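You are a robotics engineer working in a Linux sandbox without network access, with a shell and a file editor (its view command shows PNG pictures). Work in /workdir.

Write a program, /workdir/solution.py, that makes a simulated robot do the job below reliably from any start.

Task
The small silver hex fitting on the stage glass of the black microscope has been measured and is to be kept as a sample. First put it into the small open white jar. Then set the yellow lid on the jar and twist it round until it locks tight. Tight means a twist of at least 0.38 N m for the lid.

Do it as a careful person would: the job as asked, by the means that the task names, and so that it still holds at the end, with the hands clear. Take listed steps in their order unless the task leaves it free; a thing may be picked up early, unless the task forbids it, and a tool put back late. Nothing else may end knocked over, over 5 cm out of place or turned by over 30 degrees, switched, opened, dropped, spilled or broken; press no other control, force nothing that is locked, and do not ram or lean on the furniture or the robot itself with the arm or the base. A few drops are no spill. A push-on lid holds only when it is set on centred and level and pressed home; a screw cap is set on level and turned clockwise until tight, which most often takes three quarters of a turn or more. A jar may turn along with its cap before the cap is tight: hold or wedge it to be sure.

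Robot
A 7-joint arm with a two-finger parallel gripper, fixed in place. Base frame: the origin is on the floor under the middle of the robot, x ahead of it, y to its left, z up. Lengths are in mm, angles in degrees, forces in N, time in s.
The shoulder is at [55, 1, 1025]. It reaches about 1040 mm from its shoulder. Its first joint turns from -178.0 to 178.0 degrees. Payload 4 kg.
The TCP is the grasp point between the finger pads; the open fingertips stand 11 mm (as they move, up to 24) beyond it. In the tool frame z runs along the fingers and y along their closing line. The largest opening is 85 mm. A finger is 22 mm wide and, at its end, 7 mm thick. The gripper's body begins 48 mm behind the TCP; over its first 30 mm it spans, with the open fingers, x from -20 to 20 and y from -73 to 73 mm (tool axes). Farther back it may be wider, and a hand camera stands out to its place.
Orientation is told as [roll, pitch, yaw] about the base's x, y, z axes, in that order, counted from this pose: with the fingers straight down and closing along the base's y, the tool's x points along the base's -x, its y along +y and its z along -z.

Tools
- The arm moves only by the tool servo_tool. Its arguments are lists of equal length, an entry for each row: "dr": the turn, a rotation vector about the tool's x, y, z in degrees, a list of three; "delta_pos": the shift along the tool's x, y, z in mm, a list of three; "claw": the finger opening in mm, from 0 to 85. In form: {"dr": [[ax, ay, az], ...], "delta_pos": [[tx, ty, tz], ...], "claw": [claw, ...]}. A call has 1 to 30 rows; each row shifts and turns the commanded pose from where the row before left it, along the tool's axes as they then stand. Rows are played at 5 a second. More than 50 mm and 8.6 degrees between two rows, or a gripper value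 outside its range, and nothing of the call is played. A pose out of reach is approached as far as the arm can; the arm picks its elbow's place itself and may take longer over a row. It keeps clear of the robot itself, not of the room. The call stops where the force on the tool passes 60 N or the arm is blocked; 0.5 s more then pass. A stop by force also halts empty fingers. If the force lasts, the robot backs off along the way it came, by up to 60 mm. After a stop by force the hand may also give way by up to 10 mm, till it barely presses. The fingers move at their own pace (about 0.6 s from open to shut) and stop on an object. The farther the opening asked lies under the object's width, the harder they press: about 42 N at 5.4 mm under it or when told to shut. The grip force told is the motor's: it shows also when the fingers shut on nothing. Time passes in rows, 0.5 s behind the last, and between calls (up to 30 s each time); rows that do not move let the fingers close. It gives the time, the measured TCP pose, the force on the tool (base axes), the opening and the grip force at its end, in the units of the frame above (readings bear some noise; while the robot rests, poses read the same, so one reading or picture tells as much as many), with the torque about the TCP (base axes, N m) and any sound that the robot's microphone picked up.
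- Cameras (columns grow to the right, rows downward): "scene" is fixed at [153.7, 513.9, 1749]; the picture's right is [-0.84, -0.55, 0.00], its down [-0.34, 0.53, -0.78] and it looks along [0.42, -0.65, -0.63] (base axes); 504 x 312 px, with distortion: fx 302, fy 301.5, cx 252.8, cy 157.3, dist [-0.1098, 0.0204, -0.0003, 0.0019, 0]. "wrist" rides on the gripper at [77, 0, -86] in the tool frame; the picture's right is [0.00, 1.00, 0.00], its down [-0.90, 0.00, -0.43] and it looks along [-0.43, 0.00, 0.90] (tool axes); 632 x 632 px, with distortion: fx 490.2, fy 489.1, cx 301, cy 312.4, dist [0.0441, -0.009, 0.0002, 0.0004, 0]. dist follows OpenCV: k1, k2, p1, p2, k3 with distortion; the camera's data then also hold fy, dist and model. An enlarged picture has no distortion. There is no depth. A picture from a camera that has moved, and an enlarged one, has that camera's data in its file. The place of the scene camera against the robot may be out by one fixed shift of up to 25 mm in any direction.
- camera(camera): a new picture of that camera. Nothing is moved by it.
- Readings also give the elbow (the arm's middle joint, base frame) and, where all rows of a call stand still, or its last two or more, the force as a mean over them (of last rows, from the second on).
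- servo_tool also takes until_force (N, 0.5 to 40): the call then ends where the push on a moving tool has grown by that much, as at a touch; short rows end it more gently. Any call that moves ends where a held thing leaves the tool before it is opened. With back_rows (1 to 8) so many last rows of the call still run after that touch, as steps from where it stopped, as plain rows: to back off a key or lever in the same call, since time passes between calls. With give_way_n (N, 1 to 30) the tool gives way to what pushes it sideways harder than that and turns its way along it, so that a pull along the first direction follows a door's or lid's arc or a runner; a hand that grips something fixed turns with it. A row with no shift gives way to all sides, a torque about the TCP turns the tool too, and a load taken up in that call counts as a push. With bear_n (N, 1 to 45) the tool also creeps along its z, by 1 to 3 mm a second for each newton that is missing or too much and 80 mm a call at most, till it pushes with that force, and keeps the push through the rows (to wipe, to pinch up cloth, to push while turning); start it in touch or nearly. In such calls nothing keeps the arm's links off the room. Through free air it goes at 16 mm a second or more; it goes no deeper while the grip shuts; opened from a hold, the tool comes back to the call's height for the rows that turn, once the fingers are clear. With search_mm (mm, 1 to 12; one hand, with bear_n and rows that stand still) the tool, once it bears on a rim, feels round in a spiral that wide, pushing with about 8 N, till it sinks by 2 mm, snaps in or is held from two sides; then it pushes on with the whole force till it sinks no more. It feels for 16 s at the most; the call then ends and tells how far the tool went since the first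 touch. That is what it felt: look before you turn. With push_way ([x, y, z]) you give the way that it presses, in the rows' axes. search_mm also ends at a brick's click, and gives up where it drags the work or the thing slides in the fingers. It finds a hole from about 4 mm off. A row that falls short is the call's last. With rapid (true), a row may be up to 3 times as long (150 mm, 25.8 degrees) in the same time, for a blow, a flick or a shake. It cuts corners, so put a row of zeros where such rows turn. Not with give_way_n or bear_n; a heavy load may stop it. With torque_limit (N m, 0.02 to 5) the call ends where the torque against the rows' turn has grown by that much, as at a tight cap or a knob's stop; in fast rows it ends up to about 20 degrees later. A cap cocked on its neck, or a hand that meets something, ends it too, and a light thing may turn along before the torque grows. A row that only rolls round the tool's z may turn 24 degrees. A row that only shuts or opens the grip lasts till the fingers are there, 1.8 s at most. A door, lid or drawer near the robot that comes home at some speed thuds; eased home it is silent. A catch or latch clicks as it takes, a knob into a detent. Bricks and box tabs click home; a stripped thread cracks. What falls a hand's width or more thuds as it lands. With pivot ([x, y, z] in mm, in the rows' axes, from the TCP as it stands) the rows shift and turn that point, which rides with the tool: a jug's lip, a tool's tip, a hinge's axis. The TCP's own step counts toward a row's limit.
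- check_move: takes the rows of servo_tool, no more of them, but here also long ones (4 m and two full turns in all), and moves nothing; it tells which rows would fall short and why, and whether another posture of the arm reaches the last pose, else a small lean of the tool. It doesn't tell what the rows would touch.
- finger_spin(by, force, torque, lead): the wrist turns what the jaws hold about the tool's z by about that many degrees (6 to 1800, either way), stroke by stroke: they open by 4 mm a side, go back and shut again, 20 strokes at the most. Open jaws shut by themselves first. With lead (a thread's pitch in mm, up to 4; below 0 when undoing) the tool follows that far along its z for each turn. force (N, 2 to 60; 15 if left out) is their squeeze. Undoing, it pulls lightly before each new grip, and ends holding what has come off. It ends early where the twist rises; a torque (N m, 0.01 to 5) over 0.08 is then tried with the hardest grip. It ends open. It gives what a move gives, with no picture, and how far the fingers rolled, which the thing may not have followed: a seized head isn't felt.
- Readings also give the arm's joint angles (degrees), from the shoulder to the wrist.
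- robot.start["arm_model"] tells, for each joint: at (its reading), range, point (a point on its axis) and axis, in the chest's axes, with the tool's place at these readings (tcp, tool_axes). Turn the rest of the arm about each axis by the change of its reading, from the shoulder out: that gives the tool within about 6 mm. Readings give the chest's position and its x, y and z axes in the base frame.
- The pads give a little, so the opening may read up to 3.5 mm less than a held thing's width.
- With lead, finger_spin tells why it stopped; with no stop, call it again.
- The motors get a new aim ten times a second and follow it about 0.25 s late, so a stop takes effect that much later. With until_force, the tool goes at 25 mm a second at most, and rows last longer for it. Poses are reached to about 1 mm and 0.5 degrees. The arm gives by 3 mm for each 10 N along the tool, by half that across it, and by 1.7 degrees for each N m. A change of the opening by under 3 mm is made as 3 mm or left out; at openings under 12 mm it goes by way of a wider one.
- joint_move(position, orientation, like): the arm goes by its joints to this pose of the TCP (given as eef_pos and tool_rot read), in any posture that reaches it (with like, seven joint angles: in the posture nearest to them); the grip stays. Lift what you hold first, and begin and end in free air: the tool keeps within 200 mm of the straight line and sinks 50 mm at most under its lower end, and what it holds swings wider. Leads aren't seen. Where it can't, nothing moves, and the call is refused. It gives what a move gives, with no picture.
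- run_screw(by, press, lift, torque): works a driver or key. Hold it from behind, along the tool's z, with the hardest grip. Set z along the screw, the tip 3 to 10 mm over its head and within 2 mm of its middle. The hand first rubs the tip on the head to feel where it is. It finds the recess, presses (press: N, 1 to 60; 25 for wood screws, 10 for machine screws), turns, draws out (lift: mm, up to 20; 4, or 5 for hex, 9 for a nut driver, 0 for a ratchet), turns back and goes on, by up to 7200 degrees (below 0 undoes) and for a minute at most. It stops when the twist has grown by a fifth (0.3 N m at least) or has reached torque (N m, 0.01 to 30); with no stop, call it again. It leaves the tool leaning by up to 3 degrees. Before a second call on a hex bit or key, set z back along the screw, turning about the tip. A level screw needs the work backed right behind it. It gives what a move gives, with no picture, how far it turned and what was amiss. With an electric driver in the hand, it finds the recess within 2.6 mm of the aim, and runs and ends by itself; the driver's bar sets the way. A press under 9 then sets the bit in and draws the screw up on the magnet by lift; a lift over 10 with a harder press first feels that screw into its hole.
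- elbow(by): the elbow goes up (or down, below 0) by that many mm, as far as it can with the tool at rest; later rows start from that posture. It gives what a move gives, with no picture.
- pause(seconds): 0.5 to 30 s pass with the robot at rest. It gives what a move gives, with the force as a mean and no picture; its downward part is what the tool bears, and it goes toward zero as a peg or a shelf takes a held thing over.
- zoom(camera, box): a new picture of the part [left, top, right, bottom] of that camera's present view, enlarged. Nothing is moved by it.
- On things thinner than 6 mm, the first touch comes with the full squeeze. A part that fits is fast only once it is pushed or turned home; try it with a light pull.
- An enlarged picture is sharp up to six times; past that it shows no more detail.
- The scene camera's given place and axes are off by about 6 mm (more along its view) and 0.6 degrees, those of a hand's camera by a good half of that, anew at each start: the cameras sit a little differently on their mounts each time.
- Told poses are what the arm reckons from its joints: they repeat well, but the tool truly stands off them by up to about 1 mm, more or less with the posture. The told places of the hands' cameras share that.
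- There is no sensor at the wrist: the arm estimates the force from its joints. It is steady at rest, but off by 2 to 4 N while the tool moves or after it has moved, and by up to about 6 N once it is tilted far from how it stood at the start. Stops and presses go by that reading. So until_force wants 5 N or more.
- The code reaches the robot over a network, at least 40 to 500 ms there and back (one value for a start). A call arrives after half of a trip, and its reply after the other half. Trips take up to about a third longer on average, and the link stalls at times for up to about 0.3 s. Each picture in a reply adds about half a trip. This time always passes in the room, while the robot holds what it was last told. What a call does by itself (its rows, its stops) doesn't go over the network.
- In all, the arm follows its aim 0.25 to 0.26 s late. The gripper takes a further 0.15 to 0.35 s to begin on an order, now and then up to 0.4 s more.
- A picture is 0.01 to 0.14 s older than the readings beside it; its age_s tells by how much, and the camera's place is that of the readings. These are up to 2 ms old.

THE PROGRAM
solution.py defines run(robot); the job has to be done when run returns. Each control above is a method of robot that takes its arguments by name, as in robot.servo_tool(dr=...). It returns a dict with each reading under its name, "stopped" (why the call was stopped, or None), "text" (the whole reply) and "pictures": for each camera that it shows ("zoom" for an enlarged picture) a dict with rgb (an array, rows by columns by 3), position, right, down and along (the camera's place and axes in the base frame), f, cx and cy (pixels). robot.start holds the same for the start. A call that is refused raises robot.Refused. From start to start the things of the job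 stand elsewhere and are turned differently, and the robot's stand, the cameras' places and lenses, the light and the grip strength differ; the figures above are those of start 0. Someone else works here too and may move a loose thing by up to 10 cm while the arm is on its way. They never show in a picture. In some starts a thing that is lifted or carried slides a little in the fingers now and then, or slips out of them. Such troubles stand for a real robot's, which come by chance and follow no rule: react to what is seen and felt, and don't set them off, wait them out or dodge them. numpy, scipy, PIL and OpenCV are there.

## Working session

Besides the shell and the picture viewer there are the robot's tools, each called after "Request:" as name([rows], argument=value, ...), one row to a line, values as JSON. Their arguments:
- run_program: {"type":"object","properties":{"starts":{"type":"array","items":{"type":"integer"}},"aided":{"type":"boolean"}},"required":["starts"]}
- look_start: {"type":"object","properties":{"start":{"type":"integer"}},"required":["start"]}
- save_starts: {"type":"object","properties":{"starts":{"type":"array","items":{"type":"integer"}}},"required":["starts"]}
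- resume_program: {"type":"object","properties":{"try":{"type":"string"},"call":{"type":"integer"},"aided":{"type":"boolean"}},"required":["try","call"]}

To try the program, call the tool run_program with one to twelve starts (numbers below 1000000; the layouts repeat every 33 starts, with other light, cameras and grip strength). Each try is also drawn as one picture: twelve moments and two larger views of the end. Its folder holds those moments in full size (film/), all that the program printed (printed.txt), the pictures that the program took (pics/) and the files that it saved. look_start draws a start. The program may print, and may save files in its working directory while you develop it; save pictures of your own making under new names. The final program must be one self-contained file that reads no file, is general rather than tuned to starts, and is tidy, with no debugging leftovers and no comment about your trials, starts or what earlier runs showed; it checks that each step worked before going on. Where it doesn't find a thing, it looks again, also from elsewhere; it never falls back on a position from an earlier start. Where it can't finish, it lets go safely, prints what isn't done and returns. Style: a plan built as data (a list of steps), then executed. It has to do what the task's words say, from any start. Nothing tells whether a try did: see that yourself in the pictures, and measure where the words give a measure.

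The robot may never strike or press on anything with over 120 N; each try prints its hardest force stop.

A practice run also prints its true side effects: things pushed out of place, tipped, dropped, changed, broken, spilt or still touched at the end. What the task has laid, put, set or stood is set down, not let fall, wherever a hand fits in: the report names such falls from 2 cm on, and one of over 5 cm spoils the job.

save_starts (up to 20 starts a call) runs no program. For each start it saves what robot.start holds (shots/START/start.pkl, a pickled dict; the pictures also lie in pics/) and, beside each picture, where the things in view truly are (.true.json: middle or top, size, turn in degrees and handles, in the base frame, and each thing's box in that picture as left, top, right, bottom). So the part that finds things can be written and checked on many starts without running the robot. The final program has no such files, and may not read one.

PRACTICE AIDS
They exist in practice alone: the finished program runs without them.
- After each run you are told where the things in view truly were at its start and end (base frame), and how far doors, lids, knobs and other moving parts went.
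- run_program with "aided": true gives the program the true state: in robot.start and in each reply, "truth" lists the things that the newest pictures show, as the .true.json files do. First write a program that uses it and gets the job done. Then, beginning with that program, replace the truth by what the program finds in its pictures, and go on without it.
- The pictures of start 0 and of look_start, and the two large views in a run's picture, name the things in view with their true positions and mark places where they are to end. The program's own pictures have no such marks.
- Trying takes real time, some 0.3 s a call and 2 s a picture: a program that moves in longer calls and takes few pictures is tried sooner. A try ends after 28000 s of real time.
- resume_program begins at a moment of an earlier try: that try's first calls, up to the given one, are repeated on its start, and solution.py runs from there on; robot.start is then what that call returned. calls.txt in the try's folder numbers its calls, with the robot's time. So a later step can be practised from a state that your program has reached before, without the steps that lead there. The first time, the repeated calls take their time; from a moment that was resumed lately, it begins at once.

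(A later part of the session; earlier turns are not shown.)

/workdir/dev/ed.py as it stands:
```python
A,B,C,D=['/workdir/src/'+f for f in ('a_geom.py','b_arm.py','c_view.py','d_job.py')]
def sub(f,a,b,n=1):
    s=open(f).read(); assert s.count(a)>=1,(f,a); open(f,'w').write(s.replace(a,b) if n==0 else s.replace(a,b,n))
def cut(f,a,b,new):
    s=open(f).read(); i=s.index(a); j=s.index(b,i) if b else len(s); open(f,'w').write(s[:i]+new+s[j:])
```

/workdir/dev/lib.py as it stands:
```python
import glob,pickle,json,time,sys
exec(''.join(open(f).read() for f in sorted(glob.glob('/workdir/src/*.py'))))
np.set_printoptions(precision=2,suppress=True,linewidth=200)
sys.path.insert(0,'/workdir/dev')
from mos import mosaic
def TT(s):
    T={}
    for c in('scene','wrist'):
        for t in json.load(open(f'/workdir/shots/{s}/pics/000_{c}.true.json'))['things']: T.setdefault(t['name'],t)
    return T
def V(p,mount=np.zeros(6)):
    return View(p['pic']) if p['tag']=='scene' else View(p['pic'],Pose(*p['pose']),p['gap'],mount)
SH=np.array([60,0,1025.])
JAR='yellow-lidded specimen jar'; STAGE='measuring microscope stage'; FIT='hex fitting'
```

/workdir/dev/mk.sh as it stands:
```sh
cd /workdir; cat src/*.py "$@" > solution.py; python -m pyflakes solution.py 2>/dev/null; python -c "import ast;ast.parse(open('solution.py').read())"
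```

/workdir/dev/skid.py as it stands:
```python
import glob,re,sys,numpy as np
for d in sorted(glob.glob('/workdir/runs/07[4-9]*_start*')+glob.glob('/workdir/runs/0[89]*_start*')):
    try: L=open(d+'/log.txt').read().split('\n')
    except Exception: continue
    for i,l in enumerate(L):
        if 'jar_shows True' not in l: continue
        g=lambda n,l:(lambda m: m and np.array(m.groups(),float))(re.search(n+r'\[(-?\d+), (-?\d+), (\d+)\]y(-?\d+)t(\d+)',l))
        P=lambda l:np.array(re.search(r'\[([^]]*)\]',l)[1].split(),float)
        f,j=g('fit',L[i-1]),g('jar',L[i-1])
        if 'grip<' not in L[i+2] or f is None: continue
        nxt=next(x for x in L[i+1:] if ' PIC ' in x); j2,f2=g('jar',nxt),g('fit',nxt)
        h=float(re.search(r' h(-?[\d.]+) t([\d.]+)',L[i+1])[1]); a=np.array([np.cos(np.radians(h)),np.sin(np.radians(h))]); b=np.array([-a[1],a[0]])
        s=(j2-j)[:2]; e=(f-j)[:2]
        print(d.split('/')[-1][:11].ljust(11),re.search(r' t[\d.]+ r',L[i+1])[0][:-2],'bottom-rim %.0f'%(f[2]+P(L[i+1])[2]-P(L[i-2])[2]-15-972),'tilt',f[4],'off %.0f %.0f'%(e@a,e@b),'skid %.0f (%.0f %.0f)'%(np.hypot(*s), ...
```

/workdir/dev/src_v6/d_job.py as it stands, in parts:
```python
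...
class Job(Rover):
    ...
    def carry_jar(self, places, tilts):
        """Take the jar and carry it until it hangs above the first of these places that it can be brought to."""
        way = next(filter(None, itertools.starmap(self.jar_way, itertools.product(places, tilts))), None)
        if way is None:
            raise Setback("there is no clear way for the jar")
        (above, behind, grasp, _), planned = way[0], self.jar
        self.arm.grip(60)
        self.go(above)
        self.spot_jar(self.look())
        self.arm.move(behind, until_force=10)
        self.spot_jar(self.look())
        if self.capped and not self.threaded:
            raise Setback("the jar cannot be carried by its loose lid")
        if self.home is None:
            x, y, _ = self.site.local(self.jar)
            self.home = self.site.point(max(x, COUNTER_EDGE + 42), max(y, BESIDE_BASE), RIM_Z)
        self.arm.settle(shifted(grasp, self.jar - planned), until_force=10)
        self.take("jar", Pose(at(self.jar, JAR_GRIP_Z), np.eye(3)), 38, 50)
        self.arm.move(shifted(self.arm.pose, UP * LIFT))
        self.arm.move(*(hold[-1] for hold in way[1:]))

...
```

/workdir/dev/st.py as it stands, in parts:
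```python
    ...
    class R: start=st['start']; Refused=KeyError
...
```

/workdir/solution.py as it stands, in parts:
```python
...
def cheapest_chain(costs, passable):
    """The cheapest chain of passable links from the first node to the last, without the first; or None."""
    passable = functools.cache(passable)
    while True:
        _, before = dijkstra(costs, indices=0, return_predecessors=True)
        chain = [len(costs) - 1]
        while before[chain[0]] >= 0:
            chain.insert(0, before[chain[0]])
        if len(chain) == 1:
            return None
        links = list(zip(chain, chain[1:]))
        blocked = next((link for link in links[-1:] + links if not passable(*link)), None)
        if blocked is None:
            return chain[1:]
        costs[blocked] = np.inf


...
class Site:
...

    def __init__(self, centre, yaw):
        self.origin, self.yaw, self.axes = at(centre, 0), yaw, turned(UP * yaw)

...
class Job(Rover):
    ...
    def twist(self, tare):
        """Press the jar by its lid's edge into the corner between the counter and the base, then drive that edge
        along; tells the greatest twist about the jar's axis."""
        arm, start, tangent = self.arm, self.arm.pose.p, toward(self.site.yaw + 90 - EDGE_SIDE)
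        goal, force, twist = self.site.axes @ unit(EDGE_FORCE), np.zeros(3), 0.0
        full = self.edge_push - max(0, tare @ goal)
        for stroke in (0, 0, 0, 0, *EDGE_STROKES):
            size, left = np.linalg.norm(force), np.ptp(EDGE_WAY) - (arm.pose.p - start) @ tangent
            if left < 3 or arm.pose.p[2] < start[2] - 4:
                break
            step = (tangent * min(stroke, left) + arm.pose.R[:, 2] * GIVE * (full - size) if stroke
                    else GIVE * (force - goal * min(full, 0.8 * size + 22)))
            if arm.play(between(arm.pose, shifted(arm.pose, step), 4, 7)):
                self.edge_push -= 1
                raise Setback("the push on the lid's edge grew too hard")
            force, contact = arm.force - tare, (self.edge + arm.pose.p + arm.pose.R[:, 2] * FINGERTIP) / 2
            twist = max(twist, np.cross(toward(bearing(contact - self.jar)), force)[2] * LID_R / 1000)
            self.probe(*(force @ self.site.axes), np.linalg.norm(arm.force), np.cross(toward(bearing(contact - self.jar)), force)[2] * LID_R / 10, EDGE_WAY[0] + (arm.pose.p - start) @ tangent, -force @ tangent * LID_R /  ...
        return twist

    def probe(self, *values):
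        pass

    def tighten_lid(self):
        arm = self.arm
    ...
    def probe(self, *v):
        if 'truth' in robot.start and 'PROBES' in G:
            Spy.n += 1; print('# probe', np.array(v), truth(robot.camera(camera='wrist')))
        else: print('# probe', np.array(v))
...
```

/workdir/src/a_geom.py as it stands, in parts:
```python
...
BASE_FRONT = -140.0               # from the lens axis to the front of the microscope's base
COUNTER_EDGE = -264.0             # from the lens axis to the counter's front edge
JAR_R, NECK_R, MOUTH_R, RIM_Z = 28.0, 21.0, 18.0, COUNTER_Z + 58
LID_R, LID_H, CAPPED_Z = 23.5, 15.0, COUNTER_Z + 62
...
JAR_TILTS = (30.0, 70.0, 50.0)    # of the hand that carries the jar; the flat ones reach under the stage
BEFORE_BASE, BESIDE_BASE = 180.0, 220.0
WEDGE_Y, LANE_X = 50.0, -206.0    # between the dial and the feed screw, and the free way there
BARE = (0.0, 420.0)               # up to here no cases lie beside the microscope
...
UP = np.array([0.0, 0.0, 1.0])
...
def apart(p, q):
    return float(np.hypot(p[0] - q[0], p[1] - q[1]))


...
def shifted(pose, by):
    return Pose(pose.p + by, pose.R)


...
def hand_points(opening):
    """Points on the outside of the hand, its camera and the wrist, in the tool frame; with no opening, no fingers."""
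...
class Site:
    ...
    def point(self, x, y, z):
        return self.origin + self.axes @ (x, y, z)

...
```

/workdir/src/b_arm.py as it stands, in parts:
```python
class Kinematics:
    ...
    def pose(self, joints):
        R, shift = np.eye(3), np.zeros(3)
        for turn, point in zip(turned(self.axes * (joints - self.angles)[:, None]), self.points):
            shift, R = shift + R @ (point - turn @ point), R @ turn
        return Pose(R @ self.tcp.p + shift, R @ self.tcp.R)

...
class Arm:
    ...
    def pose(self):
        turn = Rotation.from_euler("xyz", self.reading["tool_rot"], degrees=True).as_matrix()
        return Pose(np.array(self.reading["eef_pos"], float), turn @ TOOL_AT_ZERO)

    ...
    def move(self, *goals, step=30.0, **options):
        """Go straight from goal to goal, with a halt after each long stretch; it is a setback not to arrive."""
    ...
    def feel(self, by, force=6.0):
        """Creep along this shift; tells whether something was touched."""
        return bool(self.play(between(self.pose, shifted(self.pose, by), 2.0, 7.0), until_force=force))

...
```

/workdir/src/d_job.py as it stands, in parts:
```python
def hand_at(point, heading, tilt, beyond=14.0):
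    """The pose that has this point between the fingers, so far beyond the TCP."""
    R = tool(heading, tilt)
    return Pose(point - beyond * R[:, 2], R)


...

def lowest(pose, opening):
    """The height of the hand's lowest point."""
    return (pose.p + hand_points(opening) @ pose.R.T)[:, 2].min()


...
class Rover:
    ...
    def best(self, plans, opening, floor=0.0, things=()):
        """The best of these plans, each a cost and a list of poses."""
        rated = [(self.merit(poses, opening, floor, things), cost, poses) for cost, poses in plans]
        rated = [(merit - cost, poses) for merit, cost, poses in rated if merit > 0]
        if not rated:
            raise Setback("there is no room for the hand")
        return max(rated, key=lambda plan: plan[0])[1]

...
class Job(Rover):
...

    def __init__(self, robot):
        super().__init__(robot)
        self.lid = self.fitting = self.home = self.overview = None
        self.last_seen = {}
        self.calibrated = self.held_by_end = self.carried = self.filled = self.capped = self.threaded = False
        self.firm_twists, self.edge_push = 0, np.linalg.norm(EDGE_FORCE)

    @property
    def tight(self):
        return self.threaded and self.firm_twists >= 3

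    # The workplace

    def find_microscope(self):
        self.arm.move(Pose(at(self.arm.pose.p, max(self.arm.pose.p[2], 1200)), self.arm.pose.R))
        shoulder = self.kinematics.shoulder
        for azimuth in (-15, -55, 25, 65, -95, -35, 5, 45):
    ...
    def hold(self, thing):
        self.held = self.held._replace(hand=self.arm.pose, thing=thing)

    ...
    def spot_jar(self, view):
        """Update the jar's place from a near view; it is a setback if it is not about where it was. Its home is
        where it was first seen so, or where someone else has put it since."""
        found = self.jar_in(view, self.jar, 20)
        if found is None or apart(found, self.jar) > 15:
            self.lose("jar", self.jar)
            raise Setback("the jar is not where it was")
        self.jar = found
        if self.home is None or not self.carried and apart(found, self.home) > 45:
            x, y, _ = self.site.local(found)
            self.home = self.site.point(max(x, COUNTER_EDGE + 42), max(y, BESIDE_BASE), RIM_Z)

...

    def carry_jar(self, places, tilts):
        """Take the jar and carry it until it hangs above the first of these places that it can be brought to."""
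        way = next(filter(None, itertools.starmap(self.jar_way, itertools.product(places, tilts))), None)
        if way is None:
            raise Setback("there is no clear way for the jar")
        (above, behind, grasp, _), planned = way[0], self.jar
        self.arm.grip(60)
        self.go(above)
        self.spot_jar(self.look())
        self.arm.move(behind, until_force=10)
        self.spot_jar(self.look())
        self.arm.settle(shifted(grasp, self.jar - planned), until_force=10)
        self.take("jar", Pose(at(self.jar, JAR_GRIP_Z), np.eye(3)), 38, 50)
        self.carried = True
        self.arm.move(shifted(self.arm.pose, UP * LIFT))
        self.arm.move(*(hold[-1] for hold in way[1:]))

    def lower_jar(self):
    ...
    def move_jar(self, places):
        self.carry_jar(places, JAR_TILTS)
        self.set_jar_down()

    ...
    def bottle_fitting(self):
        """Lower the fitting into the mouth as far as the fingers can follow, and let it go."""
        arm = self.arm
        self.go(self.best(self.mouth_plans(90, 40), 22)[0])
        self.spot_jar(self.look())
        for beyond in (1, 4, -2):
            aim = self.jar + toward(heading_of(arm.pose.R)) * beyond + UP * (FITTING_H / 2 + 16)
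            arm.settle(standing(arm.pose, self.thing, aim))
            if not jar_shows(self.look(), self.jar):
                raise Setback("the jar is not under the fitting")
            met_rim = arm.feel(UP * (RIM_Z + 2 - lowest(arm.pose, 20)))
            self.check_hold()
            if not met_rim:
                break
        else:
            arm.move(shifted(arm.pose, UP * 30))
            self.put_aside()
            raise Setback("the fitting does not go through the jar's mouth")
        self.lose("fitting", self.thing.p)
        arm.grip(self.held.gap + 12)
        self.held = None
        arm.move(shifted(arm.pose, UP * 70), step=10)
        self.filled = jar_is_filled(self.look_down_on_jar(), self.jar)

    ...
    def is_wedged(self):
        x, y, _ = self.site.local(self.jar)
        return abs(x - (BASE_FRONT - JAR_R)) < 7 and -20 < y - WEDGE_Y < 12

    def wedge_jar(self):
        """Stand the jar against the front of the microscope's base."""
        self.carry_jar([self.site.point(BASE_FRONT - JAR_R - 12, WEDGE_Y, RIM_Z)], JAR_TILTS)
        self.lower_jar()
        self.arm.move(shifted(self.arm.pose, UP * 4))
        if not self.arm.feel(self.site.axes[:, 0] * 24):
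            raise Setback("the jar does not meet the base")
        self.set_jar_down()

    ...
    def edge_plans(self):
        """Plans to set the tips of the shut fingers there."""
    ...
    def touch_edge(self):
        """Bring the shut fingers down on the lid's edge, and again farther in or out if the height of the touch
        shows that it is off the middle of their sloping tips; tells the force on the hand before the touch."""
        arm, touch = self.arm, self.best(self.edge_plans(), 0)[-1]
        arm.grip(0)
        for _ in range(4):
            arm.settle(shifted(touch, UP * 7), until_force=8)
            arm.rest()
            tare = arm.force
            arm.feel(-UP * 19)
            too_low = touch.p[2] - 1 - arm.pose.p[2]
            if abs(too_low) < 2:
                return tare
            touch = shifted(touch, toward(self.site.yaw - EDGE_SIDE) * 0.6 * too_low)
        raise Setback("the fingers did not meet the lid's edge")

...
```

View /workdir/pics/m.png

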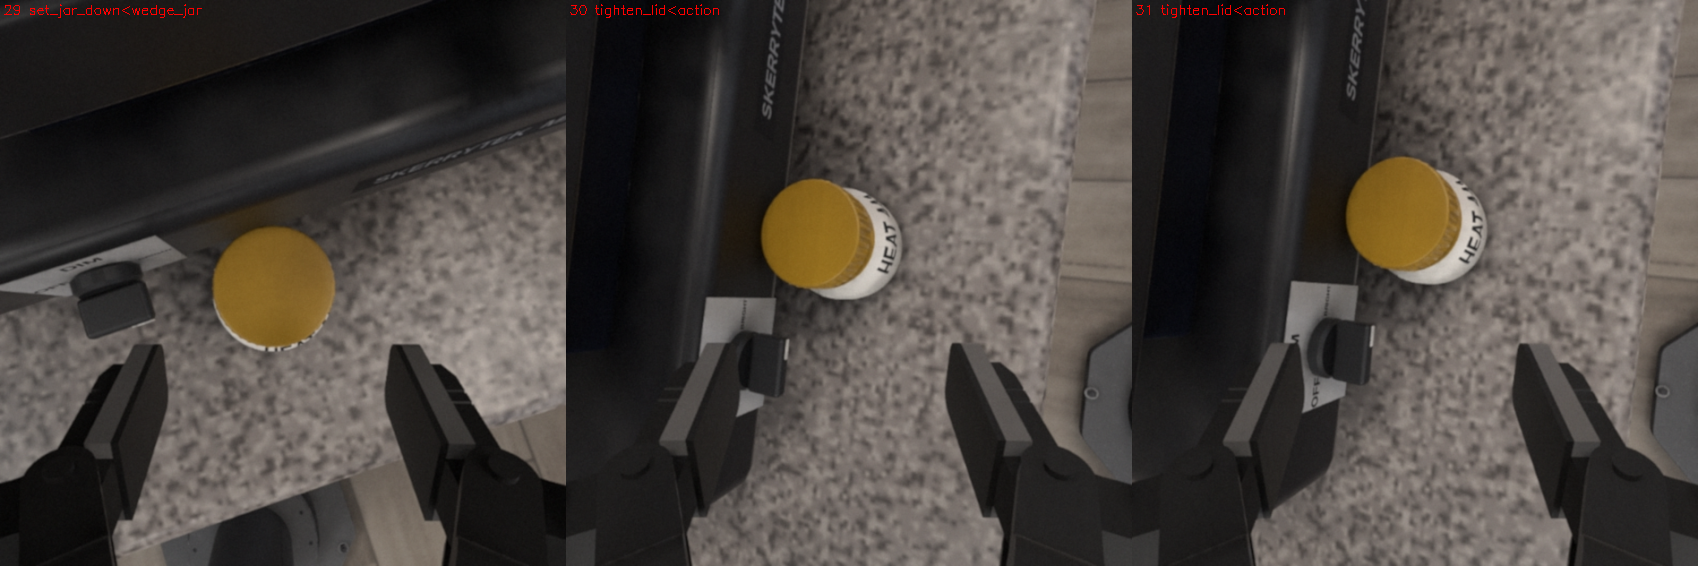

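```bash
cd /workdir && python - <<'E'
exec(open('dev/ed.py').read())
sub(A,'WEDGE_Y, LANE_X = 50.0','WEDGE_Y, LANE_X = 42.0')
sub(D,'-20 < y - WEDGE_Y < 12','-20 < y - WEDGE_Y < 8')
sub(D,'self.best(self.edge_plans(), 0)','self.best(self.edge_plans(), 1)',0)
sub(D,'''    def carry_jar(self, places, tilts):
        """Take the jar and carry it until it hangs above the first of these places that it can be brought to."""
        way = next(filter(None, itertools.starmap(self.jar_way, itertools.product(places, tilts))), None)
''','''    def carry_jar(self, places, short=0.0):
        """Take the jar and carry it until it hangs above the first of these places that it can be brought to, or so
        far short of that on the way toward the wall."""
        way = next(filter(None, itertools.starmap(self.jar_way, itertools.product(places, JAR_TILTS))), None)
''')
sub(D,'''        self.arm.move(*(hold[-1] for hold in way[1:]))
''','''        *poses, arrived, aligned = (hold[-1] for hold in way[1:])
        self.arm.move(*poses, *(shifted(pose, -short * self.site.axes[:, 0]) for pose in (arrived, aligned)))
''')
sub(D,'self.carry_jar(places, JAR_TILTS)','self.carry_jar(places)')
sub(D,'self.carry_jar([self.site.point(BASE_FRONT - JAR_R - 12, WEDGE_Y, RIM_Z)], JAR_TILTS)','self.carry_jar([self.site.point(BASE_FRONT - JAR_R, WEDGE_Y, RIM_Z)], short=12)')
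sub(D,'''it is a setback if it is not about where it was. Its home is
        where it was first seen so, or where someone else has put it since."""''','''it is a setback if it is not about where it was. Its home is
        where it was first seen so."""''')
sub(D,'if self.home is None or not self.carried and apart(found, self.home) > 45:','if self.home is None:')
sub(D,'''            met_rim = arm.feel(UP * (RIM_Z + 2 - lowest(arm.pose, 20)))''','''            met_rim = arm.feel(UP * (RIM_Z + 2 - lowest(arm.pose, 20, reach=60)))''')
sub(D,'''def lowest(pose, opening):
    """The height of the hand's lowest point."""
    return (pose.p + hand_points(opening) @ pose.R.T)[:, 2].min()
''','''def lowest(pose, opening, reach=np.inf):
    """The height of the hand's lowest point within this reach of the TCP."""
    points = hand_points(opening)
    return (pose.p + points[np.linalg.norm(points, axis=1) < reach] @ pose.R.T)[:, 2].min()
''')
E
python - <<'E'
exec(open('/workdir/dev/lib.py').read())
for t in (45,52,58,62,66,70,73,74):
    p=hand_at(np.zeros(3),0,t,15); print(t,[round(lowest(p,20,r),1) for r in (40,50,60,80,np.inf)])
E
grep -n "carried" src/d_job.py
```

```text
45 [np.float64(-13.6), np.float64(-13.6), np.float64(-13.6), np.float64(-13.6), np.float64(-13.6)]
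52 [np.float64(-13.8), np.float64(-13.8), np.float64(-13.8), np.float64(-13.8), np.float64(-13.8)]
58 [np.float64(-13.7), np.float64(-13.7), np.float64(-13.7), np.float64(-13.7), np.float64(-13.7)]
62 [np.float64(-13.6), np.float64(-13.6), np.float64(-13.6), np.float64(-13.6), np.float64(-13.6)]
66 [np.float64(-13.4), np.float64(-13.4), np.float64(-13.4), np.float64(-13.4), np.float64(-13.4)]
70 [np.float64(-13.2), np.float64(-13.2), np.float64(-13.2), np.float64(-13.2), np.float64(-17.5)]
73 [np.float64(-12.9), np.float64(-12.9), np.float64(-12.9), np.float64(-12.9), np.float64(-23.4)]
74 [np.float64(-12.9), np.float64(-12.9), np.float64(-12.9), np.float64(-12.9), np.float64(-25.3)]
186:        self.calibrated = self.held_by_end = self.carried = self.filled = self.capped = self.threaded = False
333:            if self.carried and self.jar is not None:
414:        self.carried = True
600:        self.jar, self.carried = at(self.thing.p, RIM_Z), True
```

```bash
cd /workdir && sh dev/mk.sh dev/harness.py && timeout 570 python dev/mock.py "range(33)" "[0]" | cut -c1-250
```

```text
22/0 ok n149 12s off10 hand(9, 'locate_fitting') link(40, 'survey_counter') ['carry_jar']  
1 bad of 33
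```

Request:
run_program(starts=[62,67,68,85,88,94], aided=true)

```text
start 62: the program ran to its end; ended at 487 s after 236 calls; force stops 1, the hardest at 60 N; side effects: none; picture: runs/089_start62/film.png
truly, at the start (base frame, mm): hex fitting middle [768.0, 40.0, 1155.0], turned 116.0 degrees; yellow-lidded specimen jar middle [578.0, 225.0, 943.0], turned 66.0 degrees; measuring microscope lamp dial middle [552.0, 0.0, 978.0], turned to 180.0 degrees (shut 0.0, open 180.0); measuring microscope front feed screw middle [662.0, -134.0, 1062.0], turned to 0.0 degrees (shut -3600.0, open 3600.0); measuring microscope stage middle [736.0, 28.0, 1114.0], slid to 0.0 (shut -20.0, open 20.0); measuring microscope cross slide middle [735.0, 27.0, 1062.0], slid to 0.0 (shut -20.0, open 20.0); lid middle [332.0, 163.0, 921.0], turned -45.0 degrees; measuring microscope head middle [767.0, 60.0, 1423.0], slid to 10.0 (shut 0.0, open 40.0)
truly, at the end (base frame, mm): yellow-lidded specimen jar middle [580.0, 225.0, 943.0], turned 143.0 degrees; lid middle [580.0, 225.0, 968.0], turned 156.0 degrees; instrument case middle [636.0, 353.0, 944.0], turned -45.0 degrees; measuring microscope cross slide middle [735.0, 27.0, 1062.0], slid to 0.0 (shut -20.0, open 20.0); measuring microscope stage middle [736.0, 28.0, 1114.0], slid to 0.0 (shut -20.0, open 20.0); instrument case middle [460.0, 460.0, 927.0], turned -48.0 degrees; micrometer case middle [262.0, 375.0, 926.0], turned -45.0 degrees; measuring microscope front feed screw middle [662.0, -134.0, 1062.0], turned to 0.0 degrees (shut -3600.0, open 3600.0); measuring microscope head middle [767.0, 60.0, 1423.0], slid to 10.0 (shut 0.0, open 40.0)
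truly, parts that move: measuring microscope lamp dial turns from 0 (shut) to 180 (open) degrees: 180 at the start, 180 to 180 on the way, 180 at the end; measuring microscope front feed screw turns from -3600 (shut) to 3600 (open) degrees: 0 at the start, 0 to 0 on the way, 0 at the end; measuring microscope stage slides from -20 (shut) to 20 (open) mm: 0 at the start, 0 to 0 on the way, 0 at the end; measuring microscope cross slide slides from -20 (shut) to 20 (open) mm: 0 at the start, 0 to 0 on the way, 0 at the end; measuring microscope head slides from 0 (shut) to 40 (open) mm: 10 at the start, 10 to 10 on the way, 10 at the end; measuring microscope side feed screw turns from -3600 (shut) to 3600 (open) degrees: 0 at the start, 0 to 0 on the way, 0 at the end; fourth counter unit shallow drawer slides from 0 (shut) to 394 (open) mm: 0 at the start, 0 to 0 on the way, 0 at the end

start 67: the program ran to its end; ended at 396 s after 224 calls; force stops 0; side effects: none; picture: runs/089_start67/film.png
truly, at the start (base frame, mm): hex fitting middle [609.0, 312.0, 1155.0], turned 68.0 degrees; yellow-lidded specimen jar middle [350.0, 303.0, 943.0], turned -173.0 degrees; measuring microscope front feed screw middle [556.0, 114.0, 1062.0], turned to 0.0 degrees (shut -3600.0, open 3600.0); measuring microscope lamp dial middle [446.0, 248.0, 978.0], turned to 180.0 degrees (shut 0.0, open 180.0); measuring microscope stage middle [630.0, 275.0, 1114.0], slid to 0.0 (shut -20.0, open 20.0); measuring microscope cross slide middle [629.0, 275.0, 1062.0], slid to 0.0 (shut -20.0, open 20.0); measuring microscope side feed screw middle [819.0, 89.0, 1124.0], turned to 0.0 degrees (shut -3600.0, open 3600.0); measuring microscope power button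 middle [795.0, -39.0, 955.0], slid to -0.0 (shut 0.0, open 3.0); measuring microscope head middle [661.0, 307.0, 1423.0], slid to 10.0 (shut 0.0, open 40.0); fourth counter unit shallow drawer middle [664.0, 155.0, 765.0], slid to 0.0 (shut 0.0, open 394.0)
truly, at the end (base frame, mm): yellow-lidded specimen jar middle [349.0, 306.0, 943.0], turned -42.0 degrees; lid middle [349.0, 306.0, 968.0], turned -139.0 degrees; measuring microscope lamp dial middle [446.0, 248.0, 978.0], turned to 180.0 degrees (shut 0.0, open 180.0); measuring microscope front feed screw middle [556.0, 114.0, 1062.0], turned to 0.0 degrees (shut -3600.0, open 3600.0); measuring microscope cross slide middle [629.0, 275.0, 1062.0], slid to 0.0 (shut -20.0, open 20.0); measuring microscope stage middle [630.0, 275.0, 1114.0], slid to 0.0 (shut -20.0, open 20.0); third counter unit shallow drawer middle [336.0, 485.0, 766.0], slid to 0.0 (shut 0.0, open 394.0); instrument case middle [476.0, 603.0, 944.0], turned -45.0 degrees
truly, parts that move: measuring microscope front feed screw turns from -3600 (shut) to 3600 (open) degrees: 0 at the start, 0 to 0 on the way, 0 at the end; measuring microscope lamp dial turns from 0 (shut) to 180 (open) degrees: 180 at the start, 180 to 180 on the way, 180 at the end; measuring microscope stage slides from -20 (shut) to 20 (open) mm: 0 at the start, 0 to 0 on the way, 0 at the end; measuring microscope cross slide slides from -20 (shut) to 20 (open) mm: 0 at the start, 0 to 0 on the way, 0 at the end; measuring microscope side feed screw turns from -3600 (shut) to 3600 (open) degrees: 0 at the start, 0 to 0 on the way, 0 at the end; measuring microscope power button slides from 0 (shut) to 3 (open) mm: -0 at the start, -0 to -0 on the way, -0 at the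 end; measuring microscope head slides from 0 (shut) to 40 (open) mm: 10 at the start, 10 to 10 on the way, 10 at the end; fourth counter unit shallow drawer slides from 0 (shut) to 394 (open) mm: 0 at the start, 0 to 0 on the way, 0 at the end

start 68: the program ran to its end; ended at 400 s after 196 calls; force stops 0; side effects: none; picture: runs/089_start68/film.png
truly, at the start (base frame, mm): hex fitting middle [328.0, -718.0, 1155.0], turned -107.0 degrees; yellow-lidded specimen jar middle [424.0, -482.0, 943.0], turned 18.0 degrees
truly, at the end (base frame, mm): yellow-lidded specimen jar middle [429.0, -474.0, 943.0], turned 68.0 degrees; lid middle [429.0, -474.0, 968.0], turned 106.0 degrees; measuring microscope lamp dial middle [354.0, -552.0, 978.0], turned to 180.0 degrees (shut 0.0, open 180.0); measuring microscope cross slide middle [381.0, -735.0, 1062.0], slid to 0.0 (shut -20.0, open 20.0); measuring microscope stage middle [381.0, -736.0, 1114.0], slid to 0.0 (shut -20.0, open 20.0); measuring microscope front feed screw middle [220.0, -662.0, 1062.0], turned to 0.0 degrees (shut -3600.0, open 3600.0); instrument case middle [759.0, -632.0, 944.0], turned -135.0 degrees; micrometer case middle [781.0, -257.0, 926.0], turned -135.0 degrees
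truly, parts that move: measuring microscope lamp dial turns from 0 (shut) to 180 (open) degrees: 180 at the start, 180 to 180 on the way, 180 at the end; third counter unit shallow drawer slides from 0 (shut) to 394 (open) mm: 0 at the start, 0 to 0 on the way, 0 at the end; measuring microscope cross slide slides from -20 (shut) to 20 (open) mm: 0 at the start, 0 to 0 on the way, 0 at the end; measuring microscope stage slides from -20 (shut) to 20 (open) mm: 0 at the start, 0 to 0 on the way, 0 at the end; measuring microscope front feed screw turns from -3600 (shut) to 3600 (open) degrees: 0 at the start, 0 to 0 on the way, 0 at the end; measuring microscope head slides from 0 (shut) to 40 (open) mm: 10 at the start, 10 to 10 on the way, 10 at the end; measuring microscope side feed screw turns from -3600 (shut) to 3600 (open) degrees: 0 at the start, 0 to 0 on the way, 0 at the end; fourth counter unit shallow drawer slides from 0 (shut) to 394 (open) mm: 0 at the start, 0 to 0 on the way, 0 at the end

start 85: the program ran to its end; ended at 386 s after 233 calls; force stops 0; side effects: none; picture: runs/089_start85/film.png
truly, at the start (base frame, mm): hex fitting middle [473.0, -764.0, 1155.0], turned 77.0 degrees; yellow-lidded specimen jar middle [535.0, -526.0, 943.0], turned 138.0 degrees; lid middle [580.0, -269.0, 921.0], turned -135.0 degrees; outside micrometer middle [788.0, -201.0, 935.0], turned -135.0 degrees; micrometer case middle [792.0, -198.0, 926.0], turned -135.0 degrees
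truly, at the end (base frame, mm): yellow-lidded specimen jar middle [543.0, -517.0, 943.0], turned -125.0 degrees; lid middle [543.0, -517.0, 968.0], turned 132.0 degrees; measuring microscope lamp dial middle [425.0, -552.0, 978.0], turned to 180.0 degrees (shut 0.0, open 180.0); instrument case middle [771.0, -573.0, 944.0], turned -135.0 degrees; measuring microscope cross slide middle [452.0, -735.0, 1062.0], slid to 0.0 (shut -20.0, open 20.0); measuring microscope stage middle [452.0, -736.0, 1114.0], slid to 0.0 (shut -20.0, open 20.0); instrument case middle [877.0, -396.0, 927.0], turned -138.0 degrees; measuring microscope front feed screw middle [291.0, -662.0, 1062.0], turned to 0.0 degrees (shut -3600.0, open 3600.0); micrometer case middle [792.0, -198.0, 926.0], turned -135.0 degrees; outside micrometer middle [788.0, -201.0, 935.0], turned -135.0 degrees
truly, parts that move: measuring microscope lamp dial turns from 0 (shut) to 180 (open) degrees: 180 at the start, 180 to 180 on the way, 180 at the end; third counter unit shallow drawer slides from 0 (shut) to 394 (open) mm: 0 at the start, 0 to 0 on the way, 0 at the end; measuring microscope cross slide slides from -20 (shut) to 20 (open) mm: 0 at the start, 0 to 0 on the way, 0 at the end; measuring microscope stage slides from -20 (shut) to 20 (open) mm: 0 at the start, 0 to 0 on the way, 0 at the end; measuring microscope front feed screw turns from -3600 (shut) to 3600 (open) degrees: 0 at the start, 0 to 0 on the way, 0 at the end; fourth counter unit shallow drawer slides from 0 (shut) to 394 (open) mm: 0 at the start, 0 to 0 on the way, 0 at the end; measuring microscope head slides from 0 (shut) to 40 (open) mm: 10 at the start, 10 to 10 on the way, 10 at the end; measuring microscope side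 feed screw turns from -3600 (shut) to 3600 (open) degrees: 0 at the start, 0 to 0 on the way, 0 at the end

start 88: the program ran to its end; ended at 469 s after 217 calls; force stops 0; side effects: none; picture: runs/089_start88/film.png
truly, at the start (base frame, mm): hex fitting middle [507.0, 450.0, 1155.0], turned -92.0 degrees; yellow-lidded specimen jar middle [214.0, 570.0, 943.0], turned -121.0 degrees; measuring microscope front feed screw middle [513.0, 324.0, 1062.0], turned to 0.0 degrees (shut -3600.0, open 3600.0); measuring microscope lamp dial middle [340.0, 341.0, 978.0], turned to 180.0 degrees (shut 0.0, open 180.0)
truly, at the end (base frame, mm): yellow-lidded specimen jar middle [192.0, 570.0, 943.0], turned 11.0 degrees; lid middle [192.0, 570.0, 968.0], turned 111.0 degrees; instrument case middle [105.0, 614.0, 944.0], turned 0.0 degrees; measuring microscope lamp dial middle [340.0, 341.0, 978.0], turned to 180.0 degrees (shut 0.0, open 180.0); measuring microscope cross slide middle [450.0, 489.0, 1062.0], slid to 0.0 (shut -20.0, open 20.0); measuring microscope stage middle [451.0, 490.0, 1114.0], slid to 0.0 (shut -20.0, open 20.0); instrument case middle [-90.0, 563.0, 927.0], turned -3.0 degrees; measuring microscope front feed screw middle [513.0, 324.0, 1062.0], turned to 0.0 degrees (shut -3600.0, open 3600.0); micrometer case middle [-170.0, 363.0, 926.0], turned 0.0 degrees; measuring microscope head middle [450.0, 535.0, 1423.0], slid to 10.0 (shut 0.0, open 40.0)
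truly, parts that move: measuring microscope front feed screw turns from -3600 (shut) to 3600 (open) degrees: 0 at the start, 0 to 0 on the way, 0 at the end; measuring microscope lamp dial turns from 0 (shut) to 180 (open) degrees: 180 at the start, 180 to 180 on the way, 180 at the end; measuring microscope head slides from 0 (shut) to 40 (open) mm: 10 at the start, 10 to 10 on the way, 10 at the end; measuring microscope stage slides from -20 (shut) to 20 (open) mm: 0 at the start, 0 to 0 on the way, 0 at the end; measuring microscope cross slide slides from -20 (shut) to 20 (open) mm: 0 at the start, 0 to 0 on the way, 0 at the end; third counter unit shallow drawer slides from 0 (shut) to 394 (open) mm: 0 at the start, 0 to 0 on the way, 0 at the end; measuring microscope side feed screw turns from -3600 (shut) to 3600 (open) degrees: 0 at the start, 0 to 0 on the way, 0 at the end; fourth counter unit shallow drawer slides from 0 (shut) to 394 (open) mm: 0 at the start, 0 to 0 on the way, 0 at the end

start 94: the program ran to its end; ended at 345 s after 175 calls; force stops 0; side effects: none; picture: runs/089_start94/film.png
truly, at the start (base frame, mm): hex fitting middle [703.0, -147.0, 1155.0], turned -53.0 degrees; yellow-lidded specimen jar middle [631.0, 134.0, 943.0], turned 81.0 degrees; measuring microscope lamp dial middle [591.0, -90.0, 978.0], turned to 180.0 degrees (shut 0.0, open 180.0); lid middle [573.0, 220.0, 921.0], turned -90.0 degrees; measuring microscope front feed screw middle [574.0, -263.0, 1062.0], turned to 0.0 degrees (shut -3600.0, open 3600.0); measuring microscope stage middle [740.0, -201.0, 1114.0], slid to 0.0 (shut -20.0, open 20.0)
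truly, at the end (base frame, mm): yellow-lidded specimen jar middle [631.0, 135.0, 943.0], turned -131.0 degrees; lid middle [631.0, 135.0, 968.0], turned 160.0 degrees; measuring microscope lamp dial middle [591.0, -90.0, 978.0], turned to 180.0 degrees (shut 0.0, open 180.0); measuring microscope stage middle [740.0, -201.0, 1114.0], slid to 0.0 (shut -20.0, open 20.0); instrument case middle [923.0, 140.0, 944.0], turned -90.0 degrees; micrometer case middle [673.0, 420.0, 926.0], turned -90.0 degrees; outside micrometer middle [673.0, 415.0, 935.0], turned -90.0 degrees; measuring microscope front feed screw middle [574.0, -263.0, 1062.0], turned to 0.0 degrees (shut -3600.0, open 3600.0)
truly, parts that move: measuring microscope lamp dial turns from 0 (shut) to 180 (open) degrees: 180 at the start, 180 to 180 on the way, 180 at the end; measuring microscope front feed screw turns from -3600 (shut) to 3600 (open) degrees: 0 at the start, 0 to 0 on the way, 0 at the end; measuring microscope stage slides from -20 (shut) to 20 (open) mm: 0 at the start, 0 to 0 on the way, 0 at the end; measuring microscope head slides from 0 (shut) to 40 (open) mm: 10 at the start, 10 to 10 on the way, 10 at the end; measuring microscope cross slide slides from -20 (shut) to 20 (open) mm: 0 at the start, 0 to 0 on the way, 0 at the end; third counter unit shallow drawer slides from 0 (shut) to 394 (open) mm: 0 at the start, 0 to 0 on the way, 0 at the end; measuring microscope side feed screw turns from -3600 (shut) to 3600 (open) degrees: 0 at the start, 0 to 0 on the way, 0 at the end
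```

```bash
cd /workdir && python dev/sum.py 089; python dev/dial.py 089 | grep -v "^089" | awk 'NR%3==1' | cut -c1-110; python dev/skid.py | tail -6; python dev/tw.py 089 | grep -o "^089_start[0-9]*\|REL.*" | paste - - | cut -c1-80
```

```text
089_start62 fsmftpfmftsrwttttB grip 35 fill 0.26 REL 26 13 +13 DONE | put the fitting into the jar: the jar is not where it was | T 0.49 N m. | T 0.53 N m. | twist the lid tight: the push on the lid's edge grew too hard | T 0.45 N m.
089_start67 fsmftpfftptsrwtttB grip 23 fill 0.03,0.13 REL -84 -97 +13 DONE | put the fitting into the jar:  (stopped in row 5: the held thing left the tool) | T 0.47 N m. | T 0.49 N m. | T 0.49 N m.
089_start68 fsmftptsrwtttB grip 24 fill 0.24 REL 53 38 +15 DONE | T 0.48 N m. | T 0.57 N m. | T 0.46 N m.
089_start85 fsmftftptsrwtttB grip 34 fill 0.02,0.17 REL -91 -103 +12 DONE | take the fitting: the fitting is not as it was | T 0.49 N m. | T 0.58 N m. | T 0.53 N m.
089_start88 fsmftptsrwtttB grip 34 fill 0.17 REL 113 100 +13 DONE | T 0.51 N m. | T 0.54 N m. | T 0.58 N m.
089_start94 fsftptsrwtttB grip 28 fill 0.15 REL -56 -69 +13 DONE | T 0.46 N m. | T 0.53 N m. | T 0.56 N m.
     11.0 227 move<settle<carry_jar [-174.0, 34.0, 982.0] -18 0 [-14.0, -56.0, -18.0]
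     10.8 202 twist<tighten_lid<action [-183.0, 79.0, 993.0] -50 39 [-11.0, -10.0, 4.0]
     12.2 116 grip<release<set_jar_down [-172.0, 41.0, 983.0] -6 -1 [5.0, -57.0, -19.0]
     8.0 177 unload<tighten_lid<action [-184.0, 83.0, 992.0] -48 40 [-11.0, -10.0, 4.0]
     10.8 159 unload<tighten_lid<action [-186.0, 80.0, 992.0] -48 40 [-11.0, -10.0, 4.0]
     9.0 153 twist<tighten_lid<action [-174.0, 79.0, 991.0] -48 40 [-11.0, -10.0, 4.0]
089_start62  t70.0 bottom-rim -15 tilt 2.0 off 1 1 skid 19 (19 3) end tilt 99.0 flat -14
089_start67  t61.9 bottom-rim -14 tilt 0.0 off 0 1 skid 5 (3 4) end tilt 0.0 flat 24
089_start68  t61.7 bottom-rim -13 tilt 0.0 off 1 -1 skid 8 (-2 -8) end tilt 0.0 flat -3
089_start85  t61.5 bottom-rim -12 tilt 0.0 off -0 -1 skid 1 (-1 0) end tilt 0.0 flat -4
089_start88  t61.8 bottom-rim -13 tilt 0.0 off 1 1 skid 5 (1 -5) end tilt 0.0 flat 18
089_start94  t61.7 bottom-rim -12 tilt 0.0 off 1 -0 skid 9 (1 9) end tilt 0.0 flat 10
089_start62	REL [26, 13] moved [ 3. -2.] sink 1.5
089_start62	REL [13, 14] moved [ 1. -1.] sink 1.1
089_start62	REL [14] moved [0. 0.] sink 1.5
089_start62	REL [13, 12] moved [-0.  0.] sink 0.8
089_start67	REL [-84, -95] moved [ 1. -0.] sink 1.6
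089_start67	REL [-95, -97] moved [-2.  1.] sink 1.6
089_start67	REL [-97, -97] moved [-0.  1.] sink 1.2
089_start68	REL [54, 39] moved [-3. -0.] sink 1.5
089_start68	REL [39, 39] moved [ 2. -3.] sink 1.2
089_start68	REL [39, 39] moved [1. 3.] sink 0.8
089_start85	REL [-91, -103] moved [-1.  0.] sink 1.1
089_start85	REL [-103, -103] moved [-9. -3.] sink 1.3
089_start85	REL [-103, -103] moved [ 4. -5.] sink 1.1
089_start88	REL [112, 103] moved [0. 2.] sink 1.4
089_start88	REL [103, 100] moved [-2.  0.] sink 1.4
089_start88	REL [100, 99] moved [-1.  0.] sink 1.4
089_start94	REL [-55, -68] moved [ 0. -2.] sink 1.5
089_start94	REL [-68, -69] moved [-0. -1.] sink 1.5
089_start94	REL [-69, -69] moved [-2. -2.] sink 1.5
```

```bash
cd /workdir && cat > dev/final.py <<'E'
# final.py: write the clean solution.py from src and lint it
import glob,re,ast
s=''.join(open(f).read() for f in sorted(glob.glob('/workdir/src/*.py')))
s=''.join(l for l in s.splitlines(True) if '.debug' not in l and 'self.probe(' not in l)
s=s.replace('    def probe(self, *values):\n        pass\n\n','')
open('/workdir/solution.py','w').write(s)
tree=ast.parse(s)
for i,l in enumerate(s.split('\n'),1):
    if len(l)>120: print('long',i,l[:60])
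    if l!=l.rstrip(): print('trailing',i)
loads={n.id for n in ast.walk(tree) if isinstance(n,ast.Name) and isinstance(n.ctx,ast.Load)}|{n.attr for n in ast.walk(tree) if isinstance(n,ast.Attribute) and isinstance(n.ctx,ast.Load)}
for n in ast.walk(tree):
    name=n.name if isinstance(n,(ast.FunctionDef,ast.ClassDef)) else n.id if isinstance(n,ast.Name) and isinstance(n.ctx,ast.Store) else n.attr if isinstance(n,ast.Attribute) and isinstance(n.ctx,ast.Store) else (n.asname or n.name) if isinstance(n,ast.alias) else None
    if name and name not in loads and name not in('_','__','__init__','run'): print('unused',name,n.lineno)
for f in ast.walk(tree):
    if isinstance(f,ast.FunctionDef):
        L={n.id for n in ast.walk(f) if isinstance(n,ast.Name) and isinstance(n.ctx,ast.Load)}
        for n in ast.walk(f):
            v=n.id if isinstance(n,ast.Name) and isinstance(n.ctx,ast.Store) else n.arg if isinstance(n,ast.arg) else None
            if v and v not in L and v not in('_','__','self'): print('unused local',f.name,v)
for m in re.finditer(r'(?<!\n\n)\n(?=(def|class|@functools.cache\ndef) )|\n{4,}',s):
    if not s[:m.start()].endswith('functools.cache'): print('blank lines at',s[:m.start()].count('\n')+1)
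print(s.count('\n'),'lines')
E
python dev/final.py
```

```text
unused torque 366
unused NECK_R 25
1575 lines
```

```bash
cd /workdir && python - <<'E'
exec(open('dev/ed.py').read())
cut(B,'    @property\n    def torque','    @property\n    def gap','')
sub(A,'JAR_R, NECK_R, MOUTH_R, RIM_Z = 28.0, 21.0, 18.0,','JAR_R, MOUTH_R, RIM_Z = 28.0, 18.0,')
E
python dev/final.py; cat dev/slips.py; python dev/slips.py | cut -c1-200 | tail -50
```

```text
1571 lines
import glob,re,sys
import numpy as np
for f in sorted(glob.glob('runs/*/log.txt')):
    L=open(f).read().split('\n'); site=None; step=''
    for i,l in enumerate(L):
        m=re.search(r'find_glass \(array\(\[\s*([-\d.]+),\s*([-\d.]+).*\), (?:np.float64\()?([-\d.]+)',l)
        if m: site=[float(x) for x in m.groups()]
        if l.startswith('STEP'): step=l[5:].split(' call')[0]
        if 'left the tool' in l and site and '[' in l:
            p=[float(x) for x in re.search(r'\[([^\]]*)\]',l).group(1).split()]
            name='fit' if 'fitting' in step else 'lid' if 'lid' in step else 'jar'
            nxt=None
            for k in L[i:]:
                m=re.search(name+r'\[(-?\d+), (-?\d+), (-?\d+)\]y\S+?t(\d+)',k)
                if m: nxt=[float(x) for x in m.groups()]; break
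            def loc(p):
                a=np.radians(site[2]); d=np.array(p[:2])-site[:2]
                return [int(d@(np.cos(a),np.sin(a))),int(d@(-np.sin(a),np.cos(a))),int(p[2])]
            print(f.split('/')[1][-12:],name,step[:22].ljust(22),loc(p),'->',nxt and loc(nxt),nxt and int(nxt[3]))
032_start5 jar wedge the jar          [-84, 236, 993] -> None None
044_start4 jar make room round the ja [-98, 375, 994] -> None None
065_start4 jar make room round the ja [-98, 396, 993] -> [-60, 383, 943] 0
065_start5 fit put the fitting into t [-125, 405, 1045] -> [-90, 263, 926] 99
066_start12 fit put the fitting into t [-163, -41, 1238] -> [-179, 13, 926] 99
066_start2 fit put the fitting into t [-77, 33, 1195] -> [-66, 16, 1155] 0
067_start4 jar make room round the ja [-121, 385, 995] -> [-61, 398, 943] 0
067_start4 fit put the fitting into t [-133, 274, 1082] -> [-143, 296, 929] 1
068_start2 jar wedge the jar          [-212, 200, 996] -> [-179, 205, 943] 0
068_start5 jar make room round the ja [-93, 362, 995] -> [-96, 444, 943] 0
071_start8 fit put the fitting into t [-66, 383, 1135] -> [-72, 267, 926] 99
071_start8 fit shift the fitting to w [-141, 297, 1030] -> [-152, 256, 926] 99
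071_start8 fit put the fitting into t [-125, 300, 1055] -> [-15, 186, 926] 99
071_start8 fit shift the fitting to w [-9, 256, 964] -> [-14, 251, 926] 99
074_start12 fit take the fitting       [-34, -63, 1200] -> [-7, -51, 1155] 0
074_start14 jar make room round the ja [-70, 339, 997] -> [-56, 347, 943] 0
074_start14 fit put the fitting into t [-32, 317, 1194] -> [-21, 302, 929] 0
074_start14 fit shift the fitting to w [-20, 302, 1006] -> [-29, 282, 929] 0
074_start14 fit shift the fitting to w [-29, 282, 998] -> [-54, 249, 926] 99
075_start14 fit take the fitting       [-6, 86, 1205] -> [7, 65, 1155] 0
075_start14 jar wedge the jar          [-193, 317, 994] -> [-134, 327, 943] 0
075_start17 jar wedge the jar          [-212, 343, 995] -> [-187, 381, 943] 0
075_start17 jar wedge the jar          [-186, 49, 1001] -> [-167, 52, 943] 0
075_start18 fit put the fitting into t [-12, 200, 1200] -> [9, 117, 1155] 0
077_start26 fit put the fitting into t [-26, 289, 1204] -> [30, 287, 926] 99
077_start26 fit put the fitting into t [-191, 244, 1127] -> [-85, 373, 926] 99
077_start26 fit shift the fitting to w [-86, 356, 994] -> [-111, 383, 926] 99
077_start26 fit put the fitting into t [-124, 332, 1040] -> [-235, 152, 926] 99
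078_start28 fit put the fitting into t [-100, 143, 1203] -> [-94, 121, 1155] 0
078_start28 fit put the fitting into t [-114, 274, 1204] -> [-520, 46, 12] 99
078_start30 fit put the fitting into t [-30, 309, 1204] -> [93, 202, 929] 0
078_start30 fit take the fitting       [74, 258, 978] -> [124, 260, 926] 99
078_start30 fit shift the fitting to w [96, 288, 989] -> [92, 250, 929] 0
078_start31 fit put the fitting into t [-65, 165, 1203] -> [-10, 127, 1152] 99
085_start35 jar make room round the ja [-186, 301, 994] -> [-161, 239, 943] 0
085_start38 jar put the jar back       [-211, 79, 997] -> [-179, 74, 943] 0
085_start38 jar put the jar back       [-211, 78, 997] -> [-179, 74, 943] 0
087_start62 fit take the fitting       [40, 38, 1194] -> [42, 18, 1155] 0
087_start64 fit take the fitting       [-81, -56, 1203] -> [-64, -52, 1155] 0
087_start64 fit put the fitting into t [-55, 148, 1204] -> [-59, 64, 1155] 0
087_start64 fit put the fitting into t [-137, 315, 1090] -> [-105, 316, 926] 99
087_start64 fit take the fitting       [-104, 356, 992] -> [-101, 277, 926] 99
087_start64 jar wedge the jar          [-211, 256, 993] -> [-188, 295, 943] 1
087_start67 fit take the fitting       [-10, 93, 1203] -> [-1, 67, 1155] 0
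089_start67 fit put the fitting into t [-44, 172, 1205] -> [-23, 122, 1155] 0
```

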